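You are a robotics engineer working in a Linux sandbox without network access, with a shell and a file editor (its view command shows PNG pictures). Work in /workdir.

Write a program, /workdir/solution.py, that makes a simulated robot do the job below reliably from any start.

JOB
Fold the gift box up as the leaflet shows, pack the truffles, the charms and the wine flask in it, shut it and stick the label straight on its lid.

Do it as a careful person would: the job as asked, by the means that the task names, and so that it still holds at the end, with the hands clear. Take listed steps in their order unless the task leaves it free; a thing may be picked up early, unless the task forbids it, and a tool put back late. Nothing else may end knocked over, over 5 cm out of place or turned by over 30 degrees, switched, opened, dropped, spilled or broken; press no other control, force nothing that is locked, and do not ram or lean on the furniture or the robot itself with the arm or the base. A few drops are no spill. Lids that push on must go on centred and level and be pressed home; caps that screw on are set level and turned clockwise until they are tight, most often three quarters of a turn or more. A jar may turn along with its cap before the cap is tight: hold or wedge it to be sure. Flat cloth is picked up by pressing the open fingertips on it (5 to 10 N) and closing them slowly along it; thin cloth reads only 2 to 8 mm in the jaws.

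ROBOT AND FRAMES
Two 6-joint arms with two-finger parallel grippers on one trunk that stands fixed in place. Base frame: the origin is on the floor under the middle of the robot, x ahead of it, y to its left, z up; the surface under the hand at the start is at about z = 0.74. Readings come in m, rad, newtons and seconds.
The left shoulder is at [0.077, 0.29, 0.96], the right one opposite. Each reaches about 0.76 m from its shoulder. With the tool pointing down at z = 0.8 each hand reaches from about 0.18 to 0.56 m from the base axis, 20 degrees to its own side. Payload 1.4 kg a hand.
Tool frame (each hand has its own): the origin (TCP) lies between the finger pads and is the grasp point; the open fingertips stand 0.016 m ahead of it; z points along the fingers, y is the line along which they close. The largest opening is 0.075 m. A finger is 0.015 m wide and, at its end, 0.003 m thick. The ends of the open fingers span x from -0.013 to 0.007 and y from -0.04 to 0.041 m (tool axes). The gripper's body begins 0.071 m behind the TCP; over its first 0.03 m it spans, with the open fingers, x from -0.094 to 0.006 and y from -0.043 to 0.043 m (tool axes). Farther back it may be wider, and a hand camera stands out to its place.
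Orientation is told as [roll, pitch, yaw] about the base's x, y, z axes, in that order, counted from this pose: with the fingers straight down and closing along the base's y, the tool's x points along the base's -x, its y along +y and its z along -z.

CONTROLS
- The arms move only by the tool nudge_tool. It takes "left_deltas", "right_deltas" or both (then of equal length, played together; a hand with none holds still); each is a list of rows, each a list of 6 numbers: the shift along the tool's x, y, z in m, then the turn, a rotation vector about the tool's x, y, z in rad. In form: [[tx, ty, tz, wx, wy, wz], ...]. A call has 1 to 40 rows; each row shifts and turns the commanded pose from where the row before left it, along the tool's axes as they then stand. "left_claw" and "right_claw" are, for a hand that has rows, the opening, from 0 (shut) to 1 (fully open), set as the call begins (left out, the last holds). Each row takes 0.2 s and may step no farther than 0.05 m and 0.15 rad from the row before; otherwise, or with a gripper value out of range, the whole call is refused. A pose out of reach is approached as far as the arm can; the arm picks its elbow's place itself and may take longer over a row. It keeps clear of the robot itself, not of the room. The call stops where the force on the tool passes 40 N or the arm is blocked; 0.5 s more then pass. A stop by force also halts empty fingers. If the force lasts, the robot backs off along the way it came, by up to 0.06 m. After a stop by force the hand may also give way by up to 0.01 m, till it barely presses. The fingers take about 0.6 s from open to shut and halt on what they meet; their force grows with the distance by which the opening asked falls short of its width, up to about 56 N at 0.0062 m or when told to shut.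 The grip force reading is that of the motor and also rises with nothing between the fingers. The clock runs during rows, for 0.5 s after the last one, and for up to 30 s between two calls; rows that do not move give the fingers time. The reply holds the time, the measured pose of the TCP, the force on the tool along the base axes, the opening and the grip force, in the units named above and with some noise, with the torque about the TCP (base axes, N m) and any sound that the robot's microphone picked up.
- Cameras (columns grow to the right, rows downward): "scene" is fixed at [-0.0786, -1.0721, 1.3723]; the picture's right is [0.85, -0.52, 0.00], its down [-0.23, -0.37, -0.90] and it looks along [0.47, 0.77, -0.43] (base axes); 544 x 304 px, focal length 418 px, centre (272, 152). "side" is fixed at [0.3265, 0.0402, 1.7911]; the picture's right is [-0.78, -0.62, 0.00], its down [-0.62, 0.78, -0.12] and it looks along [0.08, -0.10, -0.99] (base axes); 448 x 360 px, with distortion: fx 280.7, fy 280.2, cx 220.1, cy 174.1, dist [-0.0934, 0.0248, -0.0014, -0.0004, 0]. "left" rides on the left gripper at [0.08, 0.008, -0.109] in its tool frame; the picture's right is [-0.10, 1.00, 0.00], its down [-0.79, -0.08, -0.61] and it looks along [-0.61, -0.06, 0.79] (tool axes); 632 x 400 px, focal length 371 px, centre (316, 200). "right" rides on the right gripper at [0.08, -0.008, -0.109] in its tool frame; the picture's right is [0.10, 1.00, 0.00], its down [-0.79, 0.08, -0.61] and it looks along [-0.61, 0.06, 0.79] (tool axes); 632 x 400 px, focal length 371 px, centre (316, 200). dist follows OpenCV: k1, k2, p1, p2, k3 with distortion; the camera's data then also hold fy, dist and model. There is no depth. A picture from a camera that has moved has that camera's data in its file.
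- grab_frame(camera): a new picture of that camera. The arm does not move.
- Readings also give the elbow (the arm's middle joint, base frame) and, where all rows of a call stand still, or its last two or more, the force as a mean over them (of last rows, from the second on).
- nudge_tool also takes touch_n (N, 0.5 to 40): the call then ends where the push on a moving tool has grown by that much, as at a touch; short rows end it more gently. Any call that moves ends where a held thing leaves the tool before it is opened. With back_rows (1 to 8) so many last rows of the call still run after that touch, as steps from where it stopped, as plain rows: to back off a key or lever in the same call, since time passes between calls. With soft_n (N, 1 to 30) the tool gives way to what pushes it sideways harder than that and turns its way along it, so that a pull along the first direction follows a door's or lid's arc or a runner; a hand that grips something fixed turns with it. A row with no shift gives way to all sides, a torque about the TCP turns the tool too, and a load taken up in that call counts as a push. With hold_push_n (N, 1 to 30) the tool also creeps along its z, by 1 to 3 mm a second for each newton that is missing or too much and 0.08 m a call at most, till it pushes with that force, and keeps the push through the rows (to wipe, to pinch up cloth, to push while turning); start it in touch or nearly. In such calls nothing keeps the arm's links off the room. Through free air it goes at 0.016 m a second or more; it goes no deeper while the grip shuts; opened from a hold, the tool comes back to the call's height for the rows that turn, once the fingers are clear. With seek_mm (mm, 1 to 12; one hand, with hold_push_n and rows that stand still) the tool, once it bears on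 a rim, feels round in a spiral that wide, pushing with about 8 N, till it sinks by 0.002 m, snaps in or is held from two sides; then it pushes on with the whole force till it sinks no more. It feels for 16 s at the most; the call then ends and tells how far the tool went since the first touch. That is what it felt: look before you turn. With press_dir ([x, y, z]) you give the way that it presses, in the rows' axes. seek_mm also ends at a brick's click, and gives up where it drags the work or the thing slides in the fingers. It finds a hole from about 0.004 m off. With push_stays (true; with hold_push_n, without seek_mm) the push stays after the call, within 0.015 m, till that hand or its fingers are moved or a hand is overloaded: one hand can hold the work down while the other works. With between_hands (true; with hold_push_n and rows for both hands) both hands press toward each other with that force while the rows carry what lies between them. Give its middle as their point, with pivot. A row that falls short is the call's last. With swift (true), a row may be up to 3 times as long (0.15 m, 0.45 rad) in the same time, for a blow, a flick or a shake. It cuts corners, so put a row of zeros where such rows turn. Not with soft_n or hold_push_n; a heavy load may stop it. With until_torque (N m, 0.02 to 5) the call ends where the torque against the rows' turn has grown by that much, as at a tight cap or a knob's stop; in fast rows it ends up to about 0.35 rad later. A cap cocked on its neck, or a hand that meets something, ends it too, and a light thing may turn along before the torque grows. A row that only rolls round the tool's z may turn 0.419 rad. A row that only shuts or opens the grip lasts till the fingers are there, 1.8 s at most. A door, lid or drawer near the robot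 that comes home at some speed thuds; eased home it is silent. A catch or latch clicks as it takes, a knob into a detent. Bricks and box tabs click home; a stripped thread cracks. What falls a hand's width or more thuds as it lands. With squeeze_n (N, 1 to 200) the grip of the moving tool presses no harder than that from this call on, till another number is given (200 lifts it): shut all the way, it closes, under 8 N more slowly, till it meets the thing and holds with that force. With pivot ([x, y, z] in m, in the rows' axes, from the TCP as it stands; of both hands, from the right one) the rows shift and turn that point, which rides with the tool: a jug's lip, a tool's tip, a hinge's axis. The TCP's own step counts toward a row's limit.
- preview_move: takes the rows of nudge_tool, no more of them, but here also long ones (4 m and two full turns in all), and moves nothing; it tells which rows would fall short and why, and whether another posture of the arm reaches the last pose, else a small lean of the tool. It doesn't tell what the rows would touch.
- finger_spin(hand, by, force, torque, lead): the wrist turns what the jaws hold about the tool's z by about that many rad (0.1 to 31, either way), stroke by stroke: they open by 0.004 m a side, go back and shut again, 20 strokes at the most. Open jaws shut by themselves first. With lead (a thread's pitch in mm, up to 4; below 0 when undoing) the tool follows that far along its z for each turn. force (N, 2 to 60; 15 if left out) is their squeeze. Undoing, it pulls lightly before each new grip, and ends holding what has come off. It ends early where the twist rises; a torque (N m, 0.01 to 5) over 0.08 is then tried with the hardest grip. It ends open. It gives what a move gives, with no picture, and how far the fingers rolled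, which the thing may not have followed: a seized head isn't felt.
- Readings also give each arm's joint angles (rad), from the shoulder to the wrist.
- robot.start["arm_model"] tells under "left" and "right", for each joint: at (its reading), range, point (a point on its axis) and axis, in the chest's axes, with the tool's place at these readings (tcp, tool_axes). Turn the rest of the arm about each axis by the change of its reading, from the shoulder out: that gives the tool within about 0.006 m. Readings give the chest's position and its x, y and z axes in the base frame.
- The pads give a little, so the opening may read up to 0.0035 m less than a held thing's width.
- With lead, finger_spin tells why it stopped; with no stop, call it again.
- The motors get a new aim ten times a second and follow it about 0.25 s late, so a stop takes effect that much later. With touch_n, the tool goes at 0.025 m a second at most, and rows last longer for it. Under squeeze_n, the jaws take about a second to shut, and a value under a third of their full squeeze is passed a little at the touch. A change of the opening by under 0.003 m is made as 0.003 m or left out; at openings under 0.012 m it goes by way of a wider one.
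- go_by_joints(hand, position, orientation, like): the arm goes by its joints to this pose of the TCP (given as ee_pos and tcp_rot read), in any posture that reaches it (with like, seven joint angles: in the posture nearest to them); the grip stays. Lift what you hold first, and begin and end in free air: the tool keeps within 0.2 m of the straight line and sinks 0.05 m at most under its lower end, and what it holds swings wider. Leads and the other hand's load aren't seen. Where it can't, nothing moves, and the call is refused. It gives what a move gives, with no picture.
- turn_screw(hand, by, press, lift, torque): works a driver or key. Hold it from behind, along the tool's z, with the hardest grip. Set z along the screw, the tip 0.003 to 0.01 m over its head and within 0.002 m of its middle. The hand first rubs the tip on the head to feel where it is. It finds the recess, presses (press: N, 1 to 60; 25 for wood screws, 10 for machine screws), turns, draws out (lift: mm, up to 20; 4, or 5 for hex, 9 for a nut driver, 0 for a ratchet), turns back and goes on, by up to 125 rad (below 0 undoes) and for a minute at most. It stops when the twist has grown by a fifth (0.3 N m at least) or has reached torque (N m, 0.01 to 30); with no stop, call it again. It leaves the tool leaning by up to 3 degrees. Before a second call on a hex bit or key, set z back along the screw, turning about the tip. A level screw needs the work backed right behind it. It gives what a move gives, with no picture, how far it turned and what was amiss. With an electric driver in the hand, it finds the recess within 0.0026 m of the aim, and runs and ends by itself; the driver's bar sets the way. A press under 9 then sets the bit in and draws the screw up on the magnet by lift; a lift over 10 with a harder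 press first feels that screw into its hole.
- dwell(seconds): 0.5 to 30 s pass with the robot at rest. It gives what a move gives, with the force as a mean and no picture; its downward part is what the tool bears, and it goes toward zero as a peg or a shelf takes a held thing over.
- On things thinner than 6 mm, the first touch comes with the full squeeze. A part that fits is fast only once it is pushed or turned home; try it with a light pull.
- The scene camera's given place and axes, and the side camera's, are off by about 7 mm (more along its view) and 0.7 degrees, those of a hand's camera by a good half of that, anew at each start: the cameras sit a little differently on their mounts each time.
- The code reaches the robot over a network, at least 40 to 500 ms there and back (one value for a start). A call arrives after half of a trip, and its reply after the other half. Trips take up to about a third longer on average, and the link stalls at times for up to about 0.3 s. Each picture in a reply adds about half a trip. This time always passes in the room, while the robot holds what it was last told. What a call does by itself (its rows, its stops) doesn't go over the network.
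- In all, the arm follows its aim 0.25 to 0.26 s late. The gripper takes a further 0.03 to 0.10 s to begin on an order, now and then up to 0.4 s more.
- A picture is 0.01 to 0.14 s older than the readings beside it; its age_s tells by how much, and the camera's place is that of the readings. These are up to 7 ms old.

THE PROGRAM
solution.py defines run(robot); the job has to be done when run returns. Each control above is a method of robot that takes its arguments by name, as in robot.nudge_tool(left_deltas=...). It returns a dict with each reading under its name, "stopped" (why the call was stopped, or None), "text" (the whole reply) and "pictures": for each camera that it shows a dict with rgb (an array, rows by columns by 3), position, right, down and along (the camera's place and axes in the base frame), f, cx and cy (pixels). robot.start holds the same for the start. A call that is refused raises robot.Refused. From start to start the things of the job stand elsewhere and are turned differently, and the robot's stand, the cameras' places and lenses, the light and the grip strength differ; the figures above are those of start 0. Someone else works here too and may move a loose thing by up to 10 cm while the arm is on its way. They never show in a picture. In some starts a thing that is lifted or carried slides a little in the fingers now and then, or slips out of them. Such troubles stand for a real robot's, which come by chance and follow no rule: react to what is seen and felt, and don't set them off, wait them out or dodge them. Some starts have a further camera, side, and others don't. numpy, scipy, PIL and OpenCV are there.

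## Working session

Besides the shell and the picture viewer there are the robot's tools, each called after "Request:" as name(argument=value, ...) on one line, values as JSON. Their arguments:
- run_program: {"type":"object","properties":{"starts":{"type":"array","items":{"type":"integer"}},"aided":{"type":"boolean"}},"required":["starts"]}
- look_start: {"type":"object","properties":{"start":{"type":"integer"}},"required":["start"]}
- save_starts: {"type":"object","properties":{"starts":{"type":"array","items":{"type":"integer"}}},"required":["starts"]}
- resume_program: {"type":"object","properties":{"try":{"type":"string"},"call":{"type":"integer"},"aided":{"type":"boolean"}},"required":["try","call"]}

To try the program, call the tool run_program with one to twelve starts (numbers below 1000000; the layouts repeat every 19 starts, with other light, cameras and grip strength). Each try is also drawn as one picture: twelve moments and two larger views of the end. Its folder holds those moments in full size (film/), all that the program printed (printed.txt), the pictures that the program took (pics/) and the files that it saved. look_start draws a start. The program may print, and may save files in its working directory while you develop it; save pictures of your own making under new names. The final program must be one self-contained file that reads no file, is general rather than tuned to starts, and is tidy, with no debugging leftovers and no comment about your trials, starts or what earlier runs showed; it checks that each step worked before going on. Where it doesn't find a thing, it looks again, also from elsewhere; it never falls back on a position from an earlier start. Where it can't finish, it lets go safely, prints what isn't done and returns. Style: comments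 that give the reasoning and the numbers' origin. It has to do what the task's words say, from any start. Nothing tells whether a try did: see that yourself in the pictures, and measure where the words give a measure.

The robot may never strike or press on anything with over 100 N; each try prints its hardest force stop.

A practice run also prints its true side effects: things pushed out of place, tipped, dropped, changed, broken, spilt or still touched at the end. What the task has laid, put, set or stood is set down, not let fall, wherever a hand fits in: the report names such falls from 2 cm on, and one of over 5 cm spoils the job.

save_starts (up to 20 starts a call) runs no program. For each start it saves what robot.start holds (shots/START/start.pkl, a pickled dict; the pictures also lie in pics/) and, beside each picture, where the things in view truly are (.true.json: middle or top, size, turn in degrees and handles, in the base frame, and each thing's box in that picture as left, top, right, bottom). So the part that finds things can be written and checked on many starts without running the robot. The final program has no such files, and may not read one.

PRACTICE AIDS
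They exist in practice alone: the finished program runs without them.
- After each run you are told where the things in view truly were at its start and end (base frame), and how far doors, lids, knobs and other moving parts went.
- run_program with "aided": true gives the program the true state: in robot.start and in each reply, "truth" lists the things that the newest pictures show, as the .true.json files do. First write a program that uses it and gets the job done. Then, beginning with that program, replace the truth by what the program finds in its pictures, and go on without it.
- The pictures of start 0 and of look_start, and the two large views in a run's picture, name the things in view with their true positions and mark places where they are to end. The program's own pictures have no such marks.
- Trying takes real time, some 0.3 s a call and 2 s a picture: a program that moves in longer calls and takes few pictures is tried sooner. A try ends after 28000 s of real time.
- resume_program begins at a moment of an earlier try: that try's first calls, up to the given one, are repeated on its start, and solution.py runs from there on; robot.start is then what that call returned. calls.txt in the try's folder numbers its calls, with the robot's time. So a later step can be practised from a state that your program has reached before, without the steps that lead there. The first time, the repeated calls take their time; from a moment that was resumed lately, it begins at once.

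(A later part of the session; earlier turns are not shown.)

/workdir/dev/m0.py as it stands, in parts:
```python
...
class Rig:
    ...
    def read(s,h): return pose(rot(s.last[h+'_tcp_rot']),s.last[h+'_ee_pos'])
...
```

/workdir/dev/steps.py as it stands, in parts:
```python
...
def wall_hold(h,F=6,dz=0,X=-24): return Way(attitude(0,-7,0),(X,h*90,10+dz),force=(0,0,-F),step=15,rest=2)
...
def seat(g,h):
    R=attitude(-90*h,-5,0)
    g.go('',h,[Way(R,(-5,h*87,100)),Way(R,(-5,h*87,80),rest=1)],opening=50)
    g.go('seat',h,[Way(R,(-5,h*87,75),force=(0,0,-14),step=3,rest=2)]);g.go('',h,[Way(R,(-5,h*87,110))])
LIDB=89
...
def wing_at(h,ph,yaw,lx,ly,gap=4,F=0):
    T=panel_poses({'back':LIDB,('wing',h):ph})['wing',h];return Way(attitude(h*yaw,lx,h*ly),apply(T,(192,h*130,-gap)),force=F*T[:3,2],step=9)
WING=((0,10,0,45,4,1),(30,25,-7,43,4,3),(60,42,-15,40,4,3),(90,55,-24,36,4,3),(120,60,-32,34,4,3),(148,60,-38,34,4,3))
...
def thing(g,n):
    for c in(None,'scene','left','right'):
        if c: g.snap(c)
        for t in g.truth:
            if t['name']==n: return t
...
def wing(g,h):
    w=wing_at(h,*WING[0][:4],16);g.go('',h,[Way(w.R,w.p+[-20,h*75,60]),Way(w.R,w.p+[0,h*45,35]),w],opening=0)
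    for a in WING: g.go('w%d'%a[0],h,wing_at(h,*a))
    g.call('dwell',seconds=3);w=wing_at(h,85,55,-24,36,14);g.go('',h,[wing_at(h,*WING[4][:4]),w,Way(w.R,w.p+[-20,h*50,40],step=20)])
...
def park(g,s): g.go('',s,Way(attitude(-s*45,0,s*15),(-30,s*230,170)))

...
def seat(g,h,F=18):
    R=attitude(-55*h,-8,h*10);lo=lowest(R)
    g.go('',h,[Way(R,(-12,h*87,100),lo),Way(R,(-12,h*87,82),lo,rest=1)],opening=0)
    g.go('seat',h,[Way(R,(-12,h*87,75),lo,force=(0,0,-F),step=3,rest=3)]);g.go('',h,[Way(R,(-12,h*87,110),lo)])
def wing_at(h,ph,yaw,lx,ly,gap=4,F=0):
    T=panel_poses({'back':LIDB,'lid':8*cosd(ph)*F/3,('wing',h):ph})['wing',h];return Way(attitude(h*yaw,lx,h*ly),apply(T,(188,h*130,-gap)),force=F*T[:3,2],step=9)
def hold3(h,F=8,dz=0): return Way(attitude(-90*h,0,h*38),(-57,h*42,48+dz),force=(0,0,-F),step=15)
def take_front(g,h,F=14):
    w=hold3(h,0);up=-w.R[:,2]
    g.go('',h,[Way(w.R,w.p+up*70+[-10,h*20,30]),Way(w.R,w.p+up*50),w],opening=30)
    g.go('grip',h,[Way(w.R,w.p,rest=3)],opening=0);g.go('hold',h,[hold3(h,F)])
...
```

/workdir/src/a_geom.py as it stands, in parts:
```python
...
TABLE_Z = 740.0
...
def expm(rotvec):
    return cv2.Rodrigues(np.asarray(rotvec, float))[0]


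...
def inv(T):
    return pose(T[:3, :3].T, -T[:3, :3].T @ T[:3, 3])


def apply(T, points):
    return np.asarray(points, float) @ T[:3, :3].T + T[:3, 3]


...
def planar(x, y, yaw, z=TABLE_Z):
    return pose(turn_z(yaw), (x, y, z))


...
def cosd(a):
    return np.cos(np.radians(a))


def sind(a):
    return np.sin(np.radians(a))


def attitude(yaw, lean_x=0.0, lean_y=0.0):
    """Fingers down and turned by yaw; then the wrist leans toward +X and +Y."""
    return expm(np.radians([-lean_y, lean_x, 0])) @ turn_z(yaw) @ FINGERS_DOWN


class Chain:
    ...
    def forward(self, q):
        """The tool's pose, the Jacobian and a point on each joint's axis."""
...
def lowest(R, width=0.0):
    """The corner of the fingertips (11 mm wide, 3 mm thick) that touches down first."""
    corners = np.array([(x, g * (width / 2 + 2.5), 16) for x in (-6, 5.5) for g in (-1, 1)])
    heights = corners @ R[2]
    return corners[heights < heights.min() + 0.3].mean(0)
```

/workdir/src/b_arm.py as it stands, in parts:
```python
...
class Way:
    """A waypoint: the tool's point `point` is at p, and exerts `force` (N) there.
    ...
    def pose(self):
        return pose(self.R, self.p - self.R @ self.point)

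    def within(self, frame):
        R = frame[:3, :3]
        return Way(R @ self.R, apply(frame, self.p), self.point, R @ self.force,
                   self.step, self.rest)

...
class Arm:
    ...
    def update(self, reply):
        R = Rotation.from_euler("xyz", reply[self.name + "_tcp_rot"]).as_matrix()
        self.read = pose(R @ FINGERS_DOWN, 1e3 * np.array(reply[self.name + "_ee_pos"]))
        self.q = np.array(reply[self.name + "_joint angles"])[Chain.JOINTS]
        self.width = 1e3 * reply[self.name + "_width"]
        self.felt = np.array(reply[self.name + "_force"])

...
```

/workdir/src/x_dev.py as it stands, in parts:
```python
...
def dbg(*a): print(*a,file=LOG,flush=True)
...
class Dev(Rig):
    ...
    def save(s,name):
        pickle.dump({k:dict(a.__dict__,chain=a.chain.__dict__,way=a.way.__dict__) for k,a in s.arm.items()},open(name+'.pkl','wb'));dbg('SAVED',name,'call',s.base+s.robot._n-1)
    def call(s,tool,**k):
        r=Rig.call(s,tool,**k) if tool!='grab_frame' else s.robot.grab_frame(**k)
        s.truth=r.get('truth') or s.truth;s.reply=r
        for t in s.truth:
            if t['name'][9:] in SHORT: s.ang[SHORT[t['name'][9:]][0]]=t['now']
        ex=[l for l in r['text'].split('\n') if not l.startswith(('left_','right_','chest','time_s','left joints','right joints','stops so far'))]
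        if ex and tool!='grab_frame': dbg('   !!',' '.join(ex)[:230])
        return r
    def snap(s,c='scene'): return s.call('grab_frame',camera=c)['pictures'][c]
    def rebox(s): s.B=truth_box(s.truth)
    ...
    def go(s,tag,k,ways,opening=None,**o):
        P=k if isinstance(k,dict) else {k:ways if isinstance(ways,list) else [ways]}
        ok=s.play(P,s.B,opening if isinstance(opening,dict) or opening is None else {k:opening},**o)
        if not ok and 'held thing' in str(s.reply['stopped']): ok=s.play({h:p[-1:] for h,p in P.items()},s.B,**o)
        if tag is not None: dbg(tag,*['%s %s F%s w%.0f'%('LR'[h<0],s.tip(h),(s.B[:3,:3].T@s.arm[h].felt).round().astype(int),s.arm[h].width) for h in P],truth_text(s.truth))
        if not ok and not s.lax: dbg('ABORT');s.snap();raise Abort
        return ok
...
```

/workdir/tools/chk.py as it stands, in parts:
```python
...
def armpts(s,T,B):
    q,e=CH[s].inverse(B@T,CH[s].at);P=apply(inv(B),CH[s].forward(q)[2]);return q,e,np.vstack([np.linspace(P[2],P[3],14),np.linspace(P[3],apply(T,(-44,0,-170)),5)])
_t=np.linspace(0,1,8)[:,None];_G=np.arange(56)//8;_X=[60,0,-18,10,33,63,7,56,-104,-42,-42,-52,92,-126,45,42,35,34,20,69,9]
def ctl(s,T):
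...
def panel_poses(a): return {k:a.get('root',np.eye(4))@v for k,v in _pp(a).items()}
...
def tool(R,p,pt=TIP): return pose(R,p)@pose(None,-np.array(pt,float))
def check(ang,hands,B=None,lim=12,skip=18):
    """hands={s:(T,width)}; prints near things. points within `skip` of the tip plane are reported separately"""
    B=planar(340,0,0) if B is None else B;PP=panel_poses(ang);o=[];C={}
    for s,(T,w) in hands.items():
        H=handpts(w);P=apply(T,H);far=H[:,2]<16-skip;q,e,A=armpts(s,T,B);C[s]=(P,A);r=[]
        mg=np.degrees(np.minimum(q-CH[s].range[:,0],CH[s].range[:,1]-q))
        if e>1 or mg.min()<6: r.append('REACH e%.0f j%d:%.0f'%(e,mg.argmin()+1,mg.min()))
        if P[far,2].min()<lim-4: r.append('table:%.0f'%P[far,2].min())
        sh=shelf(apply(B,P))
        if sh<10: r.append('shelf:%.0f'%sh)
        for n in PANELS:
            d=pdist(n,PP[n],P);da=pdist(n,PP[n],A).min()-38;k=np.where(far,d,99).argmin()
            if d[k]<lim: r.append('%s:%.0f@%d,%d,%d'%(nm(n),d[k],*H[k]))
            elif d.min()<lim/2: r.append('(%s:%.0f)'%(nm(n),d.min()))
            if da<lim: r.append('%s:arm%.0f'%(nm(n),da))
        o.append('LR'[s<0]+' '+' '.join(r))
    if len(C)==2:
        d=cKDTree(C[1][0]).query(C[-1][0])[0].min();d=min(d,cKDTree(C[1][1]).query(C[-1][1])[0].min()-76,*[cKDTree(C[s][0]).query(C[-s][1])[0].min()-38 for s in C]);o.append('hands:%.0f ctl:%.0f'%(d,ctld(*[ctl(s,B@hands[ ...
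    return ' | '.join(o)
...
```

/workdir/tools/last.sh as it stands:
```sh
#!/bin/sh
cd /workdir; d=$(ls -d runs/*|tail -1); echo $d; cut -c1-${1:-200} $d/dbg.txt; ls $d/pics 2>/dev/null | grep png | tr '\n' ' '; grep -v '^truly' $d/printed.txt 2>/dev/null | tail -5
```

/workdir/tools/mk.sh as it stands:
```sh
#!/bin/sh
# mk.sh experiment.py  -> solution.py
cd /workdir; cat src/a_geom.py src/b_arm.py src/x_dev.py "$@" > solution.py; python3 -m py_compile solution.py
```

View /workdir/start0/pics/000_scene.png

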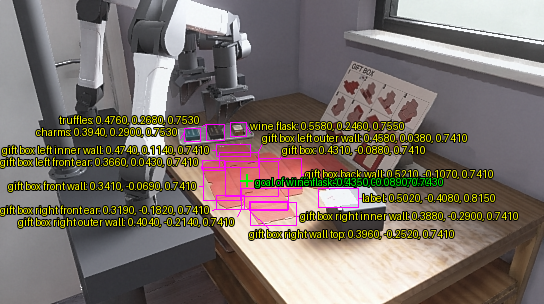

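```bash
cd /workdir
grep -n -B6 -A1 SAVED runs/058_start7/dbg.txt | cut -c1-170; python3 - <<'E'
import re
s=open('/workdir/tools/chk.py').read()
s=s.replace("q,e,A=armpts(s,T,B);C[s]=(P,A);r=[]","q,e,A=armpts(s,T,B);r=[];U=bulge(s,T,B,q);H=np.vstack([H,apply(inv(T),U)]);P=np.vstack([P,U]);far=H[:,2]<16-skip;C[s]=(P,A)")
s=s.replace("_t=np.linspace","""def bulge(s,T,B,q):
    _,J,P=CH[s].forward(q);u=J[3:,4];c=apply(B@T,(-44,0,-186));u=u*np.sign(u@(P[4]-c)) if np.linalg.norm(P[4]-c)>25 else u;a=J[3:,3];b=np.cross(u,a)
    return apply(inv(B),[c+u*l+31*(a*cosd(t)+b*sind(t)) for l in range(0,80,13) for t in range(0,360,20)])
_t=np.linspace""",1)
open('/workdir/tools/chk.py','w').write(s)
E
cat > v/t.py <<'E'
import sys;sys.path.insert(0,'/workdir/tools')
from chk import *
exec(open('/workdir/src/b_arm.py').read());exec(open('/workdir/dev/steps.py').read())
base={'front':89,'back':89}
for s in(1,-1): base.update({('front ear',s):90,('back ear',s):90,('outer',s):90,('top',s):90,('inner',s):90})
print(np.degrees(CH[1].range).round().T)
for B in(planar(340,30,0),planar(340,0,30),planar(330,-100,25)):
  for p in((2,14,8),(2,14,45),(0,60,105),(-10,170,105),(56,205,105)): print(p,check(base,{1:(tool(attitude(-90),p),52)},B,8))
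E
python3 v/t.py
```

```text
9- R [ -5.3 -87.1 108.6] F[ 2  0 -1] w50 B=86 F=86 box(330 100 741 y-2 t0) rbe=90 rfe=90 ri=99 ro=90 rt=80
10- R [ -29.8 -228.2  170.9] F[2 1 0] w50 box(330 100 741 y-2 t0) lfe=90 li=102 lo=90 lt=77 rfe=90 ro=90 rt=80
11- L [-6.3 85.9 80.7] F[0 0 1] w50 B=86 F=86 box(330 100 741 y-2 t0) lbe=90 lfe=90 li=102 lo=90 lt=77
12-   !! heard: click, click
13-seat L [-8.3 84.7 75.2] F[ 1 -1 22] w50 B=88 F=89 L=-2 box(330 100 742 y-2 t0) lbe=90 lfe=90 li=86 lo=90 lt=95
14- L [ -6.4  87.3 109.8] F[ 0  1 -2] w50 B=89 F=89 box(330 100 741 y-2 t0) lbe=90 lfe=90 li=86 lo=90 lt=94
15:SAVED s14 call 192
16- L [ 0.3  1.4 51.5] F[0 1 1] w72 box(331 102 741 y-4 t0) lbe=90 lfe=90 li=86 lo=90 lt=94 ro=90 rt=80
[[-148.0  -88.0    2.0  -88.0    2.0 -118.0]
 [ 173.0  118.0  175.0   88.0  178.0  118.0]]
(2, 14, 8) L back:5@5,51,-41 lid:1@-97,57,-155 tuck:0@-60,58,-185 wingR:5@-97,57,-155
(2, 14, 45) L lid:5@5,51,-41 tuck:2@-61,56,-175 wingR:8@-92,50,-55
(0, 60, 105) L 
(-10, 170, 105) L 
(56, 205, 105) L 
(2, 14, 8) L back:5@5,51,-41 lid:5@5,51,-49 wingR:7@-92,50,-55
(2, 14, 45) L lid:5@5,51,-41 wingR:8@-92,50,-55
(0, 60, 105) L 
(-10, 170, 105) L 
(56, 205, 105) L 
(2, 14, 8) L back:5@5,51,-41 lid:5@5,51,-49 wingR:7@-92,50,-55
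(2, 14, 45) L lid:5@5,51,-41 wingR:8@-92,50,-55
(0, 60, 105) L 
(-10, 170, 105) L 
(56, 205, 105) L 
```

```bash
cd /workdir; cat >> dev/steps.py <<'E'
def tuck_side(h,lid,t,back=0,F=0,r=30,tau=25):
    P=panel_poses({'back':LIDB,'lid':lid,'tuck':t});T=P['tuck'];z=np.array([-sind(tau),-h*cosd(tau),0]);x=np.array([-cosd(tau),h*sind(tau),0])
    return Way(T[:3,:3]@np.c_[x,np.cross(z,x),z],apply(T,np.array([237+r,h*57,1.5])-back*z),force=-F*P['lid'][:3,0],step=14)
def vgrip(h,lid,t,a,r,tau=58,Y=25,F=0,back=0,w=None,far=False):
    P=panel_poses({'back':LIDB,'lid':lid,'tuck':t});A=apply(P['lid'],(237-a,h*Y,-.5));C=apply(P['tuck'],(237+r,h*Y,-.5))
    d=np.linalg.norm(A-C);y=(A-C)/d;n=np.array([y[2],0,-y[0]]);z=n*sind(tau)-np.array([0,h,0])*cosd(tau);y=y*h
    w=d if w is None else w
    return Way(np.c_[np.cross(y,z),y,z],A-back*z,(5.5,h*w/2,16),force=-F*P['lid'][:3,0],step=12),d
E
cat > v/t.py <<'E'
import sys;sys.path.insert(0,'/workdir/tools')
from chk import *
exec(open('/workdir/src/b_arm.py').read());exec(open('/workdir/dev/steps.py').read())
base={'front':89,'back':89}
for s in(1,-1): base.update({('front ear',s):90,('back ear',s):90,('outer',s):90,('top',s):90,('inner',s):90})
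W={('wing',-1):86,('wing',1):86}
for B in(planar(330,0,28),planar(330,-100,28),planar(330,-50,8)):
  print()
  for a in WING[::5]: print('wr',a[0],check({**base,('wing',-1):a[0]},{-1:(wing_at(-1,*a).pose(),0),1:(wall_hold(1).pose(),8)},B,4))
  for a in WING[::5]: print('wl',a[0],check({**base,('wing',1):a[0],('wing',-1):83},{1:(wing_at(1,*a).pose(),0),-1:(hold3(-1).pose(),2)},B,4))
  for l,t,b in((0,0,45),(0,0,0),(0,50,0),(0,102,0)): print('t',l,t,check({**base,**W,'tuck':t,'lid':l},{1:(tuck_side(1,l,t,b).pose(),2),-1:(hold3(-1).pose(),2)},B,4))
  for a in((3,52,15,40),(3,118,30,40),(30,118,30,40),(65,118,30,40)): w,d=vgrip(1,*a);print('v',a,'%.0f'%d,check({**base,**W,'tuck':a[1],'lid':a[0]},{1:(w.pose(),d)},B,4))
E
python3 v/t.py
```

```text
wr 0 R REACH e35 j4:0 wingR:0@3,7,-3 | L shelf:-11 lid:0@-91,-19,-53 frontEL:4@-19,-4,-8 backEL:4@-37,-4,-21 wingL:0@-91,19,-53 outerL:1@-28,4,-10 topL:1@-6,4,-45 innerL:1@-27,-4,-9 | hands:156 ctl:128
wr 148 R (wingR:0) | L shelf:-11 lid:0@-91,-19,-53 frontEL:4@-19,-4,-8 backEL:4@-37,-4,-21 wingL:0@-91,19,-53 outerL:1@-28,4,-10 topL:1@-6,4,-45 innerL:1@-27,-4,-9 | hands:60 ctl:43
wl 0 L wingL:0@3,-7,-3 | R front:0@1,1,-15 | hands:156 ctl:217
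wl 148 L REACH e38 j6:0 (wingL:0) | R front:0@1,1,-15 | hands:57 ctl:114
t 0 0 L  | R front:0@1,1,-15 wingR:4@-12,-50,-70 | hands:145 ctl:168
t 0 0 L tuck:0@-22,1,-3 | R front:0@1,1,-15 wingR:4@-12,-50,-70 | hands:106 ctl:127
t 0 50 L tuck:0@-22,1,-3 | R front:0@1,1,-15 wingR:4@-12,-50,-70 | hands:87 ctl:110
t 0 102 L REACH e443 j3:0 shelf:-48 tuck:0@-22,1,-3 wingL:0@-6,-14,-17 | R front:0@1,1,-15 wingR:4@-12,-50,-70 | hands:76 ctl:95
v (3, 52, 15, 40) 52 L (lid:2) (tuck:1)
v (3, 118, 30, 40) 40 L (lid:2) (tuck:2)
v (30, 118, 30, 40) 40 L (lid:2) (tuck:1)
v (65, 118, 30, 40) 40 L shelf:-6 (lid:2) (tuck:2)

wr 0 R REACH e124 j4:0 wingR:0@3,7,-3 | L shelf:-11 lid:0@-91,-19,-53 frontEL:4@-19,-4,-8 backEL:4@-37,-4,-21 wingL:0@-91,19,-53 outerL:1@-28,4,-10 topL:1@-6,4,-45 innerL:1@-27,-4,-9 | hands:156 ctl:130
wr 148 R (wingR:0) | L shelf:-11 lid:0@-91,-19,-53 frontEL:4@-19,-4,-8 backEL:4@-37,-4,-21 wingL:0@-91,19,-53 outerL:1@-28,4,-10 topL:1@-6,4,-45 innerL:1@-27,-4,-9 | hands:49 ctl:41
wl 0 L wingL:0@3,-7,-3 | R front:0@1,1,-15 | hands:156 ctl:220
wl 148 L REACH e93 j6:0 (wingL:0) | R front:0@1,1,-15 | hands:57 ctl:119
t 0 0 L  | R front:0@1,1,-15 wingR:4@-12,-50,-70 | hands:145 ctl:164
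t 0 0 L tuck:0@-22,1,-3 | R front:0@1,1,-15 wingR:4@-12,-50,-70 | hands:106 ctl:126
t 0 50 L tuck:0@-22,1,-3 | R front:0@1,1,-15 wingR:4@-12,-50,-70 | hands:87 ctl:110
t 0 102 L REACH e176 j4:0 shelf:-46 tuck:0@-22,1,-3 wingL:0@-6,-14,-17 | R front:0@1,1,-15 wingR:4@-12,-50,-70 | hands:76 ctl:95
v (3, 52, 15, 40) 52 L (lid:2) (tuck:1)
v (3, 118, 30, 40) 40 L (lid:2) (tuck:2)
v (30, 118, 30, 40) 40 L (lid:2) (tuck:1)
v (65, 118, 30, 40) 40 L shelf:-6 (lid:2) (tuck:2)

wr 0 R wingR:0@3,7,-3 | L lid:0@-91,-19,-53 tuck:1@-107,-49,-163 frontEL:4@-19,-4,-8 backEL:4@-37,-4,-21 wingL:0@-91,19,-53 outerL:1@-28,4,-10 topL:1@-6,4,-45 innerL:1@-27,-4,-9 | hands:158 ctl:131
wr 148 R (wingR:0) | L lid:0@-91,-19,-53 tuck:1@-107,-49,-163 frontEL:4@-19,-4,-8 backEL:4@-37,-4,-21 wingL:0@-91,19,-53 outerL:1@-28,4,-10 topL:1@-6,4,-45 innerL:1@-27,-4,-9 | hands:72 ctl:53
wl 0 L wingL:0@3,-7,-3 | R front:0@1,1,-15 | hands:156 ctl:205
wl 148 L (wingL:0) | R front:0@1,1,-15 | hands:57 ctl:117
t 0 0 L  | R front:0@1,1,-15 wingR:4@-12,-50,-70 | hands:145 ctl:153
t 0 0 L tuck:0@-22,1,-3 | R front:0@1,1,-15 wingR:4@-12,-50,-70 | hands:106 ctl:111
t 0 50 L tuck:0@-22,1,-3 | R front:0@1,1,-15 wingR:4@-12,-50,-70 | hands:87 ctl:98
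t 0 102 L REACH e337 j3:0 shelf:-26 tuck:0@-22,1,-3 wingL:0@-6,-14,-17 | R front:0@1,1,-15 wingR:4@-12,-50,-70 | hands:76 ctl:95
v (3, 52, 15, 40) 52 L REACH e190 j4:0 (lid:2) (tuck:1)
v (3, 118, 30, 40) 40 L (lid:2) (tuck:2)
v (30, 118, 30, 40) 40 L (lid:2) (tuck:1)
v (65, 118, 30, 40) 40 L (lid:2) (tuck:2)
```

```bash
cd /workdir; cat >> dev/steps.py <<'E'
def wall_hold(h,F=6,dz=0,X=-28): return Way(attitude(0,-9,0),(X,h*90,10+dz),force=(0,0,-F),step=15,rest=2)
def tuck_top(h,lid,t,back=0,F=0,r=28,tau=68,Y=40):
    P=panel_poses({'back':LIDB,'lid':lid,'tuck':t});T=P['tuck'];z=np.array([-sind(tau),-h*cosd(tau),0]);x=np.array([-cosd(tau),h*sind(tau),0])
    return Way(T[:3,:3]@np.c_[x,np.cross(z,x),z],apply(T,np.array([237+r,h*Y,1.5])-back*z),force=-F*P['lid'][:3,2],step=14)
def near_tip(h,lid,t,w,lean=0,r=45,gap=0,F=0,Y=25,out=22):
    T=panel_poses({'back':LIDB,'lid':lid,'tuck':t})['tuck']
    return Way(attitude(-90*h,0,h*out) if lean==0 else expm([0,np.radians(lean),0])@attitude(-90*h,0,h*out),apply(T,(237+r,h*Y,-.5-gap)),(5.5,-h*w/2,16),F*T[:3,2],step=10)
def hold3(h,F=8,dz=0): return Way(attitude(-90*h,0,h*42),(-57,h*46,48+dz),force=(0,0,-F),step=15)
E
cat > v/t.py <<'E'
import sys;sys.path.insert(0,'/workdir/tools')
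from chk import *
exec(open('/workdir/src/b_arm.py').read());exec(open('/workdir/dev/steps.py').read())
import re
def C(*a,**k): return re.sub(r' (front|frontEL|backEL|outerL|topL|innerL|tuck|wingL|wingR):[0-4]@-?\d+,-?\d+,-?[0-4]?\d\b| \(\w+:\d\)','',check(*a,**k))
base={'front':89,'back':89}
for s in(1,-1): base.update({('front ear',s):90,('back ear',s):90,('outer',s):90,('top',s):90,('inner',s):90})
W={('wing',-1):86,('wing',1):86}
for B in(planar(335,0,10),planar(325,-90,10),planar(335,-40,20)):
  print()
  for a in WING[::5]: print('wr',a[0],C({**base,('wing',-1):a[0]},{-1:(wing_at(-1,*a).pose(),0),1:(wall_hold(1).pose(),8)},B,4))
  for a in WING[::5]: print('wl',a[0],C({**base,('wing',1):a[0],('wing',-1):83},{1:(wing_at(1,*a).pose(),0),-1:(hold3(-1).pose(),2)},B,4))
  for l,t,b in((0,12,45),(0,12,0),(-20,50,0),(-42,92,0),(-15,48,45)): print('t',l,t,C({**base,**W,'tuck':t,'lid':l},{1:(tuck_top(1,l,t,b).pose(),2),-1:(hold3(-1).pose(),2)},B,4))
  for a in((-20,47,55),(0,90,55),(3,118,41),(62,118,41,-25,40)): print('v',a,C({**base,**W,'tuck':a[1],'lid':a[0]},{1:(near_tip(1,*a).pose(),a[2]),-1:(hold3(-1).pose(),2)},B,4)[:100])
E
python3 v/t.py
```

```text
wr 0 R | L shelf:5 tuck:4@-117,-40,-182 | hands:161 ctl:135
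wr 148 R | L shelf:5 tuck:4@-117,-40,-182 | hands:74 ctl:55
wl 0 L | R | hands:167 ctl:218
wl 148 L | R | hands:66 ctl:131
t 0 12 L  | R wingR:4@-22,-50,-68 | hands:120 ctl:81
t 0 12 L | R wingR:4@-22,-50,-68 | hands:84 ctl:51
t -20 50 L | R | hands:73 ctl:48
t -42 92 L | R | hands:30 ctl:48
t -15 48 L  | R | hands:104 ctl:68
v (-20, 47, 55) L | R | hands:98 ctl:69
v (0, 90, 55) L | R wingR:4@-22,-50,-68 | hands:51 ctl:28
v (3, 118, 41) L lid:1@5,20,-3 | R wingR:1@-31,-50,-78 | hands:42 ctl:23
v (62, 118, 41, -25, 40) L | R lid:0@-27,-29,-55 | hands:0 ctl:11

wr 0 R | L shelf:-5 | hands:159 ctl:132
wr 148 R | L shelf:-5 | hands:63 ctl:48
wl 0 L | R | hands:167 ctl:228
wl 148 L REACH e0 j6:5 | R | hands:66 ctl:127
t 0 12 L  | R wingR:4@-22,-50,-68 | hands:112 ctl:86
t 0 12 L | R wingR:4@-22,-50,-68 | hands:90 ctl:66
t -20 50 L | R | hands:74 ctl:64
t -42 92 L | R | hands:30 ctl:60
t -15 48 L  | R | hands:98 ctl:74
v (-20, 47, 55) L | R | hands:107 ctl:82
v (0, 90, 55) L | R wingR:4@-22,-50,-68 | hands:51 ctl:44
v (3, 118, 41) L lid:1@5,20,-3 | R wingR:1@-31,-50,-78 | hands:42 ctl:38
v (62, 118, 41, -25, 40) L | R lid:0@-27,-29,-55 | hands:0 ctl:11

wr 0 R | L shelf:-8 | hands:159 ctl:132
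wr 148 R | L shelf:-8 | hands:56 ctl:45
wl 0 L | R | hands:167 ctl:231
wl 148 L REACH e5 j6:0 | R | hands:66 ctl:127
t 0 12 L  | R wingR:4@-22,-50,-68 | hands:110 ctl:85
t 0 12 L | R wingR:4@-22,-50,-68 | hands:88 ctl:67
t -20 50 L | R | hands:74 ctl:66
t -42 92 L | R | hands:30 ctl:64
t -15 48 L  | R | hands:97 ctl:72
v (-20, 47, 55) L | R | hands:107 ctl:84
v (0, 90, 55) L | R wingR:4@-22,-50,-68 | hands:51 ctl:46
v (3, 118, 41) L lid:1@5,20,-3 | R wingR:1@-31,-50,-78 | hands:42 ctl:41
v (62, 118, 41, -25, 40) L | R lid:0@-27,-29,-55 | hands:0 ctl:11
```

```bash
cd /workdir; cat >> dev/steps.py <<'E'
def rehold(g,h,F=8):
    w=wall_hold(h,0);up=-w.R[:,2];g.go('',h,[Way(w.R,w.p+up*100+[-10,h*30,0]),Way(w.R,w.p+up*85),w],opening=34)
    g.go('grip',h,[w,w],opening=0);g.go('hold',h,[wall_hold(h,F)])
def unhold(g,h):
    w=wall_hold(h,0);up=-w.R[:,2];g.go(None,h,[w]);g.go('op',h,[w,Way(w.R,w.p+up*85)],opening=28)
def pack(g):
    h=1;top=3
    for n,H in(('truffles',17),('charms',16),('wine flask',20)):
      for k in range(3):
        t=thing(g,n);yaw=(t['yaw']-(90 if n=='wine flask' else 0))%180-90;box=g.B;g.B=planar(t['centre'][0]*1e3,t['centre'][1]*1e3,yaw)
        R=attitude(-90);via=[Way(R,p,step=35) for p in((-25,150,105),(30,210,105))];M=inv(g.B)@box;g.go('',h,[v.within(M) for v in via]+[Way(R,(0,0,100)),Way(R,(0,0,50),rest=1)],opening=72)
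        g.go('at',h,[Way(R,(0,0,8),step=12,rest=1)]);g.go('grip',h,[Way(R,(0,0,8),rest=5)],opening=0,squeeze_n=30)
        g.go('lift',h,[Way(R,(0,0,20),step=6),Way(R,(0,0,100),step=25)]);g.B=box
        if g.arm[h].width<30: continue
        g.go('',h,via[::-1]+[Way(R,(-15,60,105),step=30),Way(R,(-5,12,100),step=30,rest=1),Way(R,(0,10,top+12),step=20)]);g.go('set',h,[Way(R,(0,10,top+3),force=(0,0,-4),step=4,rest=1)])
        g.go('op',h,[Way(R,(0,10,top+4),rest=2)],opening=57,squeeze_n=200);g.go('out',h,[Way(R,(0,10,60),step=20),Way(R,(-8,12,100),step=20)]);top+=H;dbg(thing(g,n));g.rebox();break
def twist(g,h,lid=-42,t=94):
    w=tuck_top(h,0,10,50);g.go('',h,[Way(w.R,w.p+[-50,h*90,-20]),w,tuck_top(h,-2,12)],opening=50)
    w=tuck_top(h,-2,12);w.rest=3;g.go('grip',h,[w],opening=0)
    for k in(.33,.67,1): g.go('t',h,[tuck_top(h,lid*k,12+(t-12)*k,F=4.5)])
    g.call('dwell',seconds=1)
    w=tuck_top(h,-12,48);g.go('rel',h,[w]);w.rest=2;g.go('op',h,[w],opening=40);g.go('',h,[tuck_top(h,-16,48,52)]);g.snap()
E
cat > dev/g7.py <<'E'
def main(robot):
    g=Dev(robot,'056_start7/s13',179);s=-1;h=1
    g.go('',s,[wall_hold(s,8)]);unhold(g,h);seat(g,h);g.rebox();rehold(g,h);unhold(g,s);seat(g,s);park(g,s)
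    g.B=planar(358,0,27);g.go('carry',h,[wall_hold(h,0,2),wall_hold(h,5)]);unhold(g,h);g.snap();g.rebox();g.save('s14')
    pack(g);g.snap();g.rebox();g.save('s15')
    rehold(g,h);g.B=planar(345,0,8);g.go('carry',h,[wall_hold(h,0,2),wall_hold(h,14)]);g.snap();g.rebox()
    wing(g,s);g.rebox();take_front(g,s);unhold(g,h);g.snap();g.rebox();g.save('s16')
    wing(g,h);g.rebox();g.save('s17');twist(g,h);g.rebox();g.save('s18')
E
tools/mk.sh dev/steps.py dev/g7.py
```

```text
(no output)
```

Request:
resume_program(try="056_start7", call=179, aided=true)

```text
start 7: the program ran to its end; ended at 329 s after 5 calls; force stops 0; side effects: gift box right side is still touched; gift box right inner is still touched; picture: runs/062_start7/film.png
truly, at the start (base frame, m): gift box middle [0.383, 0.024, 0.741], turned -70.0 degrees; truffles middle [0.388, 0.352, 0.753], turned 74.0 degrees; gift box inside top [0.387, 0.026, 0.743], turned -70.0 degrees; charms middle [0.47, 0.328, 0.753], turned 74.0 degrees; wine flask middle [0.307, 0.376, 0.755], turned 164.0 degrees; label middle [0.395, -0.358, 0.815], turned -105.0 degrees; gift box left inner wall middle [0.313, 0.218, 0.741], turned to 0.0 degrees (shut 90.0, open 0.0); gift box left wall top middle [0.326, 0.182, 0.741], turned to 0.0 degrees (shut 90.0, open 0.0); gift box left outer wall middle [0.339, 0.146, 0.741], turned to -0.0 degrees (shut 90.0, open 0.0); gift box front wall middle [0.297, -0.007, 0.741], turned to 0.0 degrees (shut 90.0, open 0.0); gift box right front ear middle [0.338, -0.115, 0.741], turned to -0.0 degrees (shut 90.0, open 0.0); gift box left back ear middle [0.429, 0.164, 0.741], turned to 0.0 degrees (shut 90.0, open 0.0); gift box left front ear middle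 [0.259, 0.101, 0.741], turned to -0.0 degrees (shut 90.0, open 0.0); gift tray middle [0.388, 0.352, 0.746], turned 74.0 degrees; gift box right outer wall middle [0.428, -0.097, 0.741], turned to -0.0 degrees (shut 90.0, open 0.0); gift box left lid wing middle [0.517, 0.189, 0.741], turned to 0.0 degrees (shut 90.0, open 0.0)
truly, at the end (base frame, m): gift box middle [0.327, 0.098, 0.742], turned -91.0 degrees; truffles middle [0.388, 0.352, 0.753], turned 74.0 degrees; gift box inside top [0.331, 0.098, 0.743], turned -91.0 degrees; charms middle [0.47, 0.328, 0.753], turned 74.0 degrees; wine flask middle [0.307, 0.376, 0.755], turned 164.0 degrees; label middle [0.395, -0.358, 0.815], turned -105.0 degrees; gift box right front ear middle [0.29, 0.008, 0.779], turned to 89.6 degrees (shut 90.0, open 0.0); gift box right outer wall middle [0.326, 0.005, 0.777], turned to 90.1 degrees (shut 90.0, open 0.0); gift box right inner wall middle [0.326, 0.011, 0.779], turned to 102.8 degrees (shut 90.0, open 0.0); gift box left wall top middle [0.328, 0.188, 0.814], turned to 76.7 degrees (shut 90.0, open 0.0); gift box right wall top middle [0.326, 0.008, 0.813], turned to 77.6 degrees (shut 90.0, open 0.0); gift box right back ear middle [0.362, 0.008, 0.779], turned to 89.6 degrees (shut 90.0, open 0.0); gift box left inner wall middle [0.328, 0.184, 0.779], turned to 102.6 degrees (shut 90.0, open 0.0); gift box left front ear middle [0.292, 0.188, 0.779], turned to 89.5 degrees (shut 90.0, open 0.0); gift box left outer wall middle [0.328, 0.191, 0.777], turned to 89.7 degrees (shut 90.0, open 0.0); gift box left back ear middle [0.363, 0.188, 0.779], turned to 89.5 degrees (shut 90.0, open 0.0)
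truly, parts that move: gift box left inner wall turns from 90 (shut) to 0 (open) degrees: 0 at the start, 0 to 104 on the way, 102.6 at the end; gift box left wall top turns from 90 (shut) to 0 (open) degrees: 0 at the start, 0 to 76.7 on the way, 76.7 at the end; gift box left outer wall turns from 90 (shut) to 0 (open) degrees: -0 at the start, -0 to 90 on the way, 89.7 at the end; gift box front wall turns from 90 (shut) to 0 (open) degrees: 0 at the start, 0 to 82.8 on the way, 82.8 at the end; gift box right front ear turns from 90 (shut) to 0 (open) degrees: -0 at the start, -0 to 89.6 on the way, 89.6 at the end; gift box left back ear turns from 90 (shut) to 0 (open) degrees: 0 at the start, 0 to 89.6 on the way, 89.5 at the end; gift box left front ear turns from 90 (shut) to 0 (open) degrees: -0 at the start, -0 to 89.6 on the way, 89.5 at the end; gift box right outer wall turns from 90 (shut) to 0 (open) degrees: -0 at the start, -0 to 90.1 on the way, 90.1 at the end
```

```bash
cd /workdir; cat > tools/l.sh <<'E'
#!/bin/sh
/workdir/tools/last.sh 260 | grep -v '^ \+[LR] ' | sed -E 's/ [lr](fe|be|o|t|i)=(8[6-9]|9[0-4])//g; s/ ?\b[BF]=(8[89]|9[01])//g; s/\[ +/[/g; s/  +/ /g' | cut -c1-${1:-170}
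E
chmod +x tools/l.sh; tools/l.sh
```

```text
runs/062_start7
op L [-42.9 89.2 92.7] F[0 0 -2] w28 F=83 box(327 98 742 y0 t0) li=103 lt=76 ri=103 rt=78
 !! left hand out of reach, approached as far as the arm can: row 6 (row 6: the arm would meet the other arm; short by 0.004 m and 0.122 rad)
ABORT
220_scene.png 225_scene.png 
```

```bash
cd /workdir; cat >> dev/steps.py <<'E'
def seat(g,h,F=18):
    R=attitude(0,-9,0);lo=lowest(R)
    g.go('',h,[Way(R,(-30,h*89,90),lo,rest=1),Way(R,(-22,h*89,82),lo,rest=1)],opening=0)
    g.go('seat',h,[Way(R,(-22,h*89,75),lo,force=(0,0,-F),step=3,rest=3)]);g.go('',h,[Way(R,(-30,h*89,92),lo)])
def rehold(g,h,F=8,far=True):
    w=wall_hold(h,0);up=-w.R[:,2];g.go('',h,[Way(w.R,w.p+up*100+[-10,h*30,0])]*far+[Way(w.R,w.p+up*85,rest=1),w],opening=34)
    g.go('grip',h,[w,w],opening=0);g.go('hold',h,[wall_hold(h,F)])
E
sed -i 's/g.rebox();rehold(g,h);unhold(g,s)/g.rebox();rehold(g,h,8,False);unhold(g,s)/' dev/g7.py; tools/mk.sh dev/steps.py dev/g7.py
```

```text
(no output)
```

Request:
resume_program(try="056_start7", call=179, aided=true)

```text
start 7: the program ran to its end; ended at 372 s after 25 calls; force stops 0; side effects: gb truffles is still touched; gift box lid is still touched; picture: runs/063_start7/film.png
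truly, at the start (base frame, m): gift box middle [0.383, 0.024, 0.741], turned -70.0 degrees; truffles middle [0.388, 0.352, 0.753], turned 74.0 degrees; gift box inside top [0.387, 0.026, 0.743], turned -70.0 degrees; charms middle [0.47, 0.328, 0.753], turned 74.0 degrees; wine flask middle [0.307, 0.376, 0.755], turned 164.0 degrees; label middle [0.395, -0.358, 0.815], turned -105.0 degrees; gift box left inner wall middle [0.313, 0.218, 0.741], turned to 0.0 degrees (shut 90.0, open 0.0); gift box left wall top middle [0.326, 0.182, 0.741], turned to 0.0 degrees (shut 90.0, open 0.0); gift box left outer wall middle [0.339, 0.146, 0.741], turned to -0.0 degrees (shut 90.0, open 0.0); gift box front wall middle [0.297, -0.007, 0.741], turned to 0.0 degrees (shut 90.0, open 0.0); gift box right front ear middle [0.338, -0.115, 0.741], turned to -0.0 degrees (shut 90.0, open 0.0); gift box left back ear middle [0.429, 0.164, 0.741], turned to 0.0 degrees (shut 90.0, open 0.0); gift box left front ear middle [0.259, 0.101, 0.741], turned to -0.0 degrees (shut 90.0, open 0.0); gift tray middle [0.388, 0.352, 0.746], turned 74.0 degrees; gift box right outer wall middle [0.428, -0.097, 0.741], turned to -0.0 degrees (shut 90.0, open 0.0); gift box left lid wing middle [0.517, 0.189, 0.741], turned to 0.0 degrees (shut 90.0, open 0.0)
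truly, at the end (base frame, m): gift box middle [0.358, -0.022, 0.742], turned -68.0 degrees; truffles middle [0.343, 0.017, 0.843], turned 116.0 degrees; gift box inside top [0.361, -0.021, 0.744], turned -68.0 degrees; charms middle [0.47, 0.328, 0.753], turned 74.0 degrees; wine flask middle [0.307, 0.376, 0.755], turned 164.0 degrees; label middle [0.395, -0.358, 0.815], turned -105.0 degrees; gift box left wall top middle [0.326, 0.062, 0.814], turned to 81.0 degrees (shut 90.0, open 0.0); gift box lid middle [0.412, -0.001, 0.867], turned to 0.1 degrees (shut 90.0, open 0.0); gift box left inner wall middle [0.326, 0.058, 0.78], turned to 98.3 degrees (shut 90.0, open 0.0); gift box left lid wing middle [0.372, 0.1, 0.867], turned to -1.4 degrees (shut 90.0, open 0.0); gift box left outer wall middle [0.324, 0.065, 0.778], turned to 89.7 degrees (shut 90.0, open 0.0); gift box left front ear middle [0.296, 0.05, 0.777], turned to 89.5 degrees (shut 90.0, open 0.0); gift box front wall middle [0.305, -0.043, 0.779], turned to 89.3 degrees (shut 90.0, open 0.0); gift box back wall middle [0.411, -0.001, 0.777], turned to 90.3 degrees (shut 90.0, open 0.0); gift box tuck flap middle [0.413, -0.001, 0.954], turned to -0.6 degrees (shut 90.0, open 0.0); gift box right wall top middle [0.392, -0.106, 0.814], turned to 86.2 degrees (shut 90.0, open 0.0)
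truly, parts that move: gift box left inner wall turns from 90 (shut) to 0 (open) degrees: 0 at the start, 0 to 104 on the way, 98.3 at the end; gift box left wall top turns from 90 (shut) to 0 (open) degrees: 0 at the start, 0 to 81.1 on the way, 81 at the end; gift box left outer wall turns from 90 (shut) to 0 (open) degrees: -0 at the start, -0 to 90.1 on the way, 89.7 at the end; gift box front wall turns from 90 (shut) to 0 (open) degrees: 0 at the start, 0 to 89.3 on the way, 89.3 at the end; gift box right front ear turns from 90 (shut) to 0 (open) degrees: -0 at the start, -0 to 89.7 on the way, 89.5 at the end; gift box left back ear turns from 90 (shut) to 0 (open) degrees: 0 at the start, 0 to 89.6 on the way, 89.5 at the end; gift box left front ear turns from 90 (shut) to 0 (open) degrees: -0 at the start, -0 to 89.6 on the way, 89.5 at the end; gift box right outer wall turns from 90 (shut) to 0 (open) degrees: -0 at the start, -0 to 90.1 on the way, 89.6 at the end
```

```bash
cd /workdir; tools/l.sh
```

```text
runs/063_start7
op L [-42.8 89.4 93.2] F[1 0 -2] w28 F=83 box(327 98 742 y0 t0) li=103 lt=76 ri=103 rt=78
 !! heard: click, click
seat L [-25.1 90.8 73.3] F[0 1 22] w0 box(327 98 741 y-1 t0) li=99 lt=80 ri=103 rt=78
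grip L [-28.2 89.0 9.9] F[-1 0 2] w8 box(327 98 741 y-1 t0) li=100 lt=81 ri=103 rt=78
hold L [-28.5 89.4 9.7] F[0 0 11] w8 box(327 98 741 y-1 t0) li=100 lt=81 ri=103 rt=78
op R [-42.1 -90.6 94.1] F[1 0 -2] w28 F=84 box(327 98 742 y-1 t0) li=100 lt=81 ri=103 rt=77
 !! heard: click, click
seat R [-23.4 -92.4 70.3] F[-1 -1 17] w0 box(327 98 741 y-1 t0) li=100 lt=81
carry L [-28.0 91.8 11.3] F[1 0 11] w8 box(357 2 742 y27 t0) li=99 lt=81
op L [-42.6 91.1 93.0] F[1 -1 -1] w28 box(357 2 741 y26 t0) li=98 lt=81
SAVED s14 call 198
at L [-0.9 0.1 8.2] F[0 0 2] w72 box(358 -22 741 y22 t0) lt=81
grip L [-0.7 -0.2 7.7] F[0 1 -1] w49 box(358 -22 741 y22 t0) lt=81
lift L [-1.0 -0.4 97.9] F[1 0 -2] w49 box(358 -22 741 y22 t0) lt=81
 !! left hand out of reach, approached as far as the arm can: row 15 (row 15: the arm would meet the other arm; short by 0.009 m and 0.0 rad)
ABORT
220_scene.png 240_scene.png 246_scene.png 
```

```bash
cd /workdir; cat >> dev/steps.py <<'E'
def park(g,s): g.go('',s,Way(attitude(-s*45,0,s*15),(310,s*330,170+TABLE_Z)).within(inv(g.B)))
def rehold(g,h,F=8,far=True):
    w=wall_hold(h,0);up=-w.R[:,2];g.go('',h,[Way(attitude(-90),(-62,h*60,105)),Way(w.R,(-62,h*90,105))]*far+[Way(w.R,w.p+up*85,rest=1),w],opening=34)
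    g.go('grip',h,[w,w],opening=0);g.go('hold',h,[wall_hold(h,F)])
E
sed -i 's/(-22,h\*89,/(-22,h*87,/g' dev/steps.py
cat > dev/g7.py <<'E'
def main(robot):
    g=Dev(robot,'063_start7/s14',198);s=-1;h=1
    park(g,s);g.go('',h,[Way(attitude(0,-9,0),(-62,90,105)),Way(attitude(-90),(-62,130,105))])
    pack(g);g.snap();g.rebox();g.save('s15')
    rehold(g,h);g.B=planar(345,0,8);g.go('carry',h,[wall_hold(h,0,2),wall_hold(h,14)]);g.snap();g.rebox()
    wing(g,s);g.rebox();take_front(g,s);unhold(g,h);g.snap();g.rebox();g.save('s16')
    wing(g,h);g.rebox();g.save('s17');twist(g,h);g.rebox();g.save('s18')
E
tools/mk.sh dev/steps.py dev/g7.py
```

```text
(no output)
```

Request:
resume_program(try="063_start7", call=198, aided=true)

```text
start 7: the program ran to its end; ended at 502 s after 66 calls; force stops 0; side effects: gift box front is still touched; picture: runs/064_start7/film.png
truly, at the start (base frame, m): gift box middle [0.383, 0.024, 0.741], turned -70.0 degrees; truffles middle [0.388, 0.352, 0.753], turned 74.0 degrees; gift box inside top [0.387, 0.026, 0.743], turned -70.0 degrees; charms middle [0.47, 0.328, 0.753], turned 74.0 degrees; wine flask middle [0.307, 0.376, 0.755], turned 164.0 degrees; label middle [0.395, -0.358, 0.815], turned -105.0 degrees; gift box left inner wall middle [0.313, 0.218, 0.741], turned to 0.0 degrees (shut 90.0, open 0.0); gift box left wall top middle [0.326, 0.182, 0.741], turned to 0.0 degrees (shut 90.0, open 0.0); gift box left outer wall middle [0.339, 0.146, 0.741], turned to -0.0 degrees (shut 90.0, open 0.0); gift box front wall middle [0.297, -0.007, 0.741], turned to 0.0 degrees (shut 90.0, open 0.0); gift box right front ear middle [0.338, -0.115, 0.741], turned to -0.0 degrees (shut 90.0,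 open 0.0); gift box left back ear middle [0.429, 0.164, 0.741], turned to 0.0 degrees (shut 90.0, open 0.0); gift box left front ear middle [0.259, 0.101, 0.741], turned to -0.0 degrees (shut 90.0, open 0.0); gift tray middle [0.388, 0.352, 0.746], turned 74.0 degrees; gift box right outer wall middle [0.428, -0.097, 0.741], turned to -0.0 degrees (shut 90.0, open 0.0); gift box left lid wing middle [0.517, 0.189, 0.741], turned to 0.0 degrees (shut 90.0, open 0.0)
truly, at the end (base frame, m): gift box middle [0.348, 0.004, 0.741], turned -81.0 degrees; truffles middle [0.343, 0.009, 0.751], turned 101.0 degrees; charms middle [0.345, 0.012, 0.768], turned 101.0 degrees; wine flask middle [0.344, 0.009, 0.786], turned -168.0 degrees; label middle [0.395, -0.358, 0.815], turned -105.0 degrees; gift box front wall middle [0.292, -0.004, 0.777], turned to 90.7 degrees (shut 90.0, open 0.0); gift box right wall top middle [0.361, -0.085, 0.813], turned to 86.0 degrees (shut 90.0, open 0.0); gift box right inner wall middle [0.361, -0.081, 0.778], turned to 93.4 degrees (shut 90.0, open 0.0); gift box right outer wall middle [0.362, -0.088, 0.777], turned to 89.6 degrees (shut 90.0, open 0.0); gift box tuck flap middle [0.409, 0.014, 0.945], turned to 48.8 degrees (shut 90.0, open 0.0); gift box right back ear middle [0.392, -0.08, 0.776], turned to 89.5 degrees (shut 90.0, open 0.0); gift box left lid wing middle [0.378, 0.095, 0.872], turned to 84.2 degrees (shut 90.0, open 0.0); gift box right lid wing middle [0.403, -0.071, 0.872], turned to 88.5 degrees (shut 90.0, open 0.0); gift box back wall middle [0.404, 0.013, 0.777], turned to 89.6 degrees (shut 90.0, open 0.0); gift box lid middle [0.416, 0.015, 0.866], turned to -12.4 degrees (shut 90.0, open 0.0); gift box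 left front ear middle [0.304, 0.089, 0.775], turned to 89.5 degrees (shut 90.0, open 0.0)
truly, parts that move: gift box left inner wall turns from 90 (shut) to 0 (open) degrees: 0 at the start, 0 to 104 on the way, 98 at the end; gift box left wall top turns from 90 (shut) to 0 (open) degrees: 0 at the start, 0 to 81.5 on the way, 81.3 at the end; gift box left outer wall turns from 90 (shut) to 0 (open) degrees: -0 at the start, -0 to 90.2 on the way, 89.7 at the end; gift box front wall turns from 90 (shut) to 0 (open) degrees: 0 at the start, 0 to 90.9 on the way, 90.7 at the end; gift box right front ear turns from 90 (shut) to 0 (open) degrees: -0 at the start, -0 to 89.7 on the way, 89.5 at the end; gift box left back ear turns from 90 (shut) to 0 (open) degrees: 0 at the start, 0 to 89.7 on the way, 89.5 at the end; gift box left front ear turns from 90 (shut) to 0 (open) degrees: -0 at the start, -0 to 89.7 on the way, 89.5 at the end; gift box right outer wall turns from 90 (shut) to 0 (open) degrees: -0 at the start, -0 to 90.1 on the way, 89.6 at the end
```

```bash
cd /workdir; tools/l.sh | grep -v '^at\|^grip\|^op\|^lift'
```

```text
runs/064_start7
set L [-2.4 8.9 9.3] F[0 4 12] w49 box(359 8 741 y23 t0) li=98 lt=81
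out L [-9.2 11.8 98.7] F[-1 4 -1] w57 box(359 6 741 y25 t0) li=98 lt=81
{'name': 'truffles', 'centre': [0.353, 0.008, 0.751], 'size': [0.105, 0.05, 0.017], 'yaw': 118.0, 'tilt': 0, 'foot_top_z': [0.743, 0.76]}
set L [-0.8 10.3 26.3] F[-1 -2 12] w49 box(361 10 741 y23 t0) li=98 lt=81
out L [-7.8 12.7 98.0] F[0 1 -1] w57 box(361 10 741 y23 t0) li=98 lt=81
{'name': 'charms', 'centre': [0.356, 0.016, 0.768], 'size': [0.08, 0.05, 0.016], 'yaw': 115.0, 'tilt': 0, 'foot_top_z': [0.76, 0.776]}
set L [-0.6 8.9 40.6] F[-1 3 7] w46 box(364 14 741 y20 t0) li=98 lt=81
out L [-8.3 12.8 99.2] F[0 -1 -2] w57 box(364 14 741 y20 t0) li=98 lt=81
{'name': 'wine flask', 'centre': [0.359, 0.017, 0.786], 'size': [0.046, 0.1, 0.02], 'yaw': -157.0, 'tilt': 0, 'foot_top_z': [0.776, 0.796]}
SAVED s15 call 225
hold L [-27.0 90.9 9.7] F[-1 -2 10] w8 box(364 15 741 y20 t0) li=99 lt=81
carry L [-27.0 92.3 9.3] F[-2 2 18] w8 L=-6 box(348 4 741 y9 t0) li=99 lt=81
w0 R [59.9 -130.2 132.7] F[3 -1 -1] w0 box(348 4 741 y9 t0) li=99 lt=81 rw=10
w30 R [25.2 -124.0 130.9] F[5 -2 -1] w0 box(347 4 742 y9 t0) li=99 lt=81 rw=47
w60 R [9.2 -106.4 132.4] F[3 -3 -1] w0 box(347 4 742 y9 t0) li=99 lt=81 rw=71
w90 R [7.4 -82.2 136.7] F[2 -2 0] w0 L=-6 box(347 4 741 y9 t0) li=99 lt=81 rw=97
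w120 R [19.6 -59.0 140.5] F[2 0 -1] w0 L=-6 box(347 4 741 y9 t0) li=99 lt=82 rw=125
w148 R [38.9 -43.1 140.1] F[-1 -1 1] w0 L=-6 box(347 4 741 y9 t0) li=99 lt=82 rw=155
hold R [-62.0 -49.4 46.7] F[-3 -3 20] w3 box(347 4 741 y9 t0) li=99 lt=82
SAVED s16 call 245
w0 L [58.7 130.8 132.7] F[2 0 0] w0 box(347 4 741 y9 t0) lt=81 lw=3 rw=88
w30 L [27.7 125.1 130.8] F[4 1 0] w0 box(347 4 742 y9 t0) lt=81 lw=28 rw=88
w60 L [13.4 108.5 132.1] F[1 3 0] w0 box(347 4 742 y9 t0) li=98 lt=81 lw=57 rw=88
w90 L [9.8 83.8 137.4] F[0 2 -3] w0 box(347 4 741 y9 t0) li=98 lt=81 lw=94 rw=88
w120 L [21.2 59.7 141.2] F[-1 2 1] w0 L=-2 box(347 4 741 y9 t0) lt=81 lw=125 rw=88
w148 L [39.6 44.5 139.3] F[-2 2 1] w0 L=-5 box(347 4 741 y9 t0) lt=81 lw=147
SAVED s17 call 254
t L [78.0 42.8 204.3] F[-2 1 2] w2 B=86 L=-8 T=36 box(348 4 741 y9 t0) lw=84 rw=88
t L [97.9 42.5 192.2] F[-1 1 4] w2 B=84 L=-20 T=64 box(348 4 741 y9 t0) lw=84 rw=88
t L [114.2 43.5 173.6] F[-1 -1 5] w2 B=84 L=-33 T=91 box(348 4 741 y9 t0) lw=84 rw=88
rel L [68.0 41.1 202.2] F[-1 2 0] w2 L=-12 T=49 box(348 4 741 y9 t0) lw=84 rw=88
SAVED s18 call 264
241_scene.png 271_scene.png 276_scene.png 292_scene.png 312_scene.png 
```

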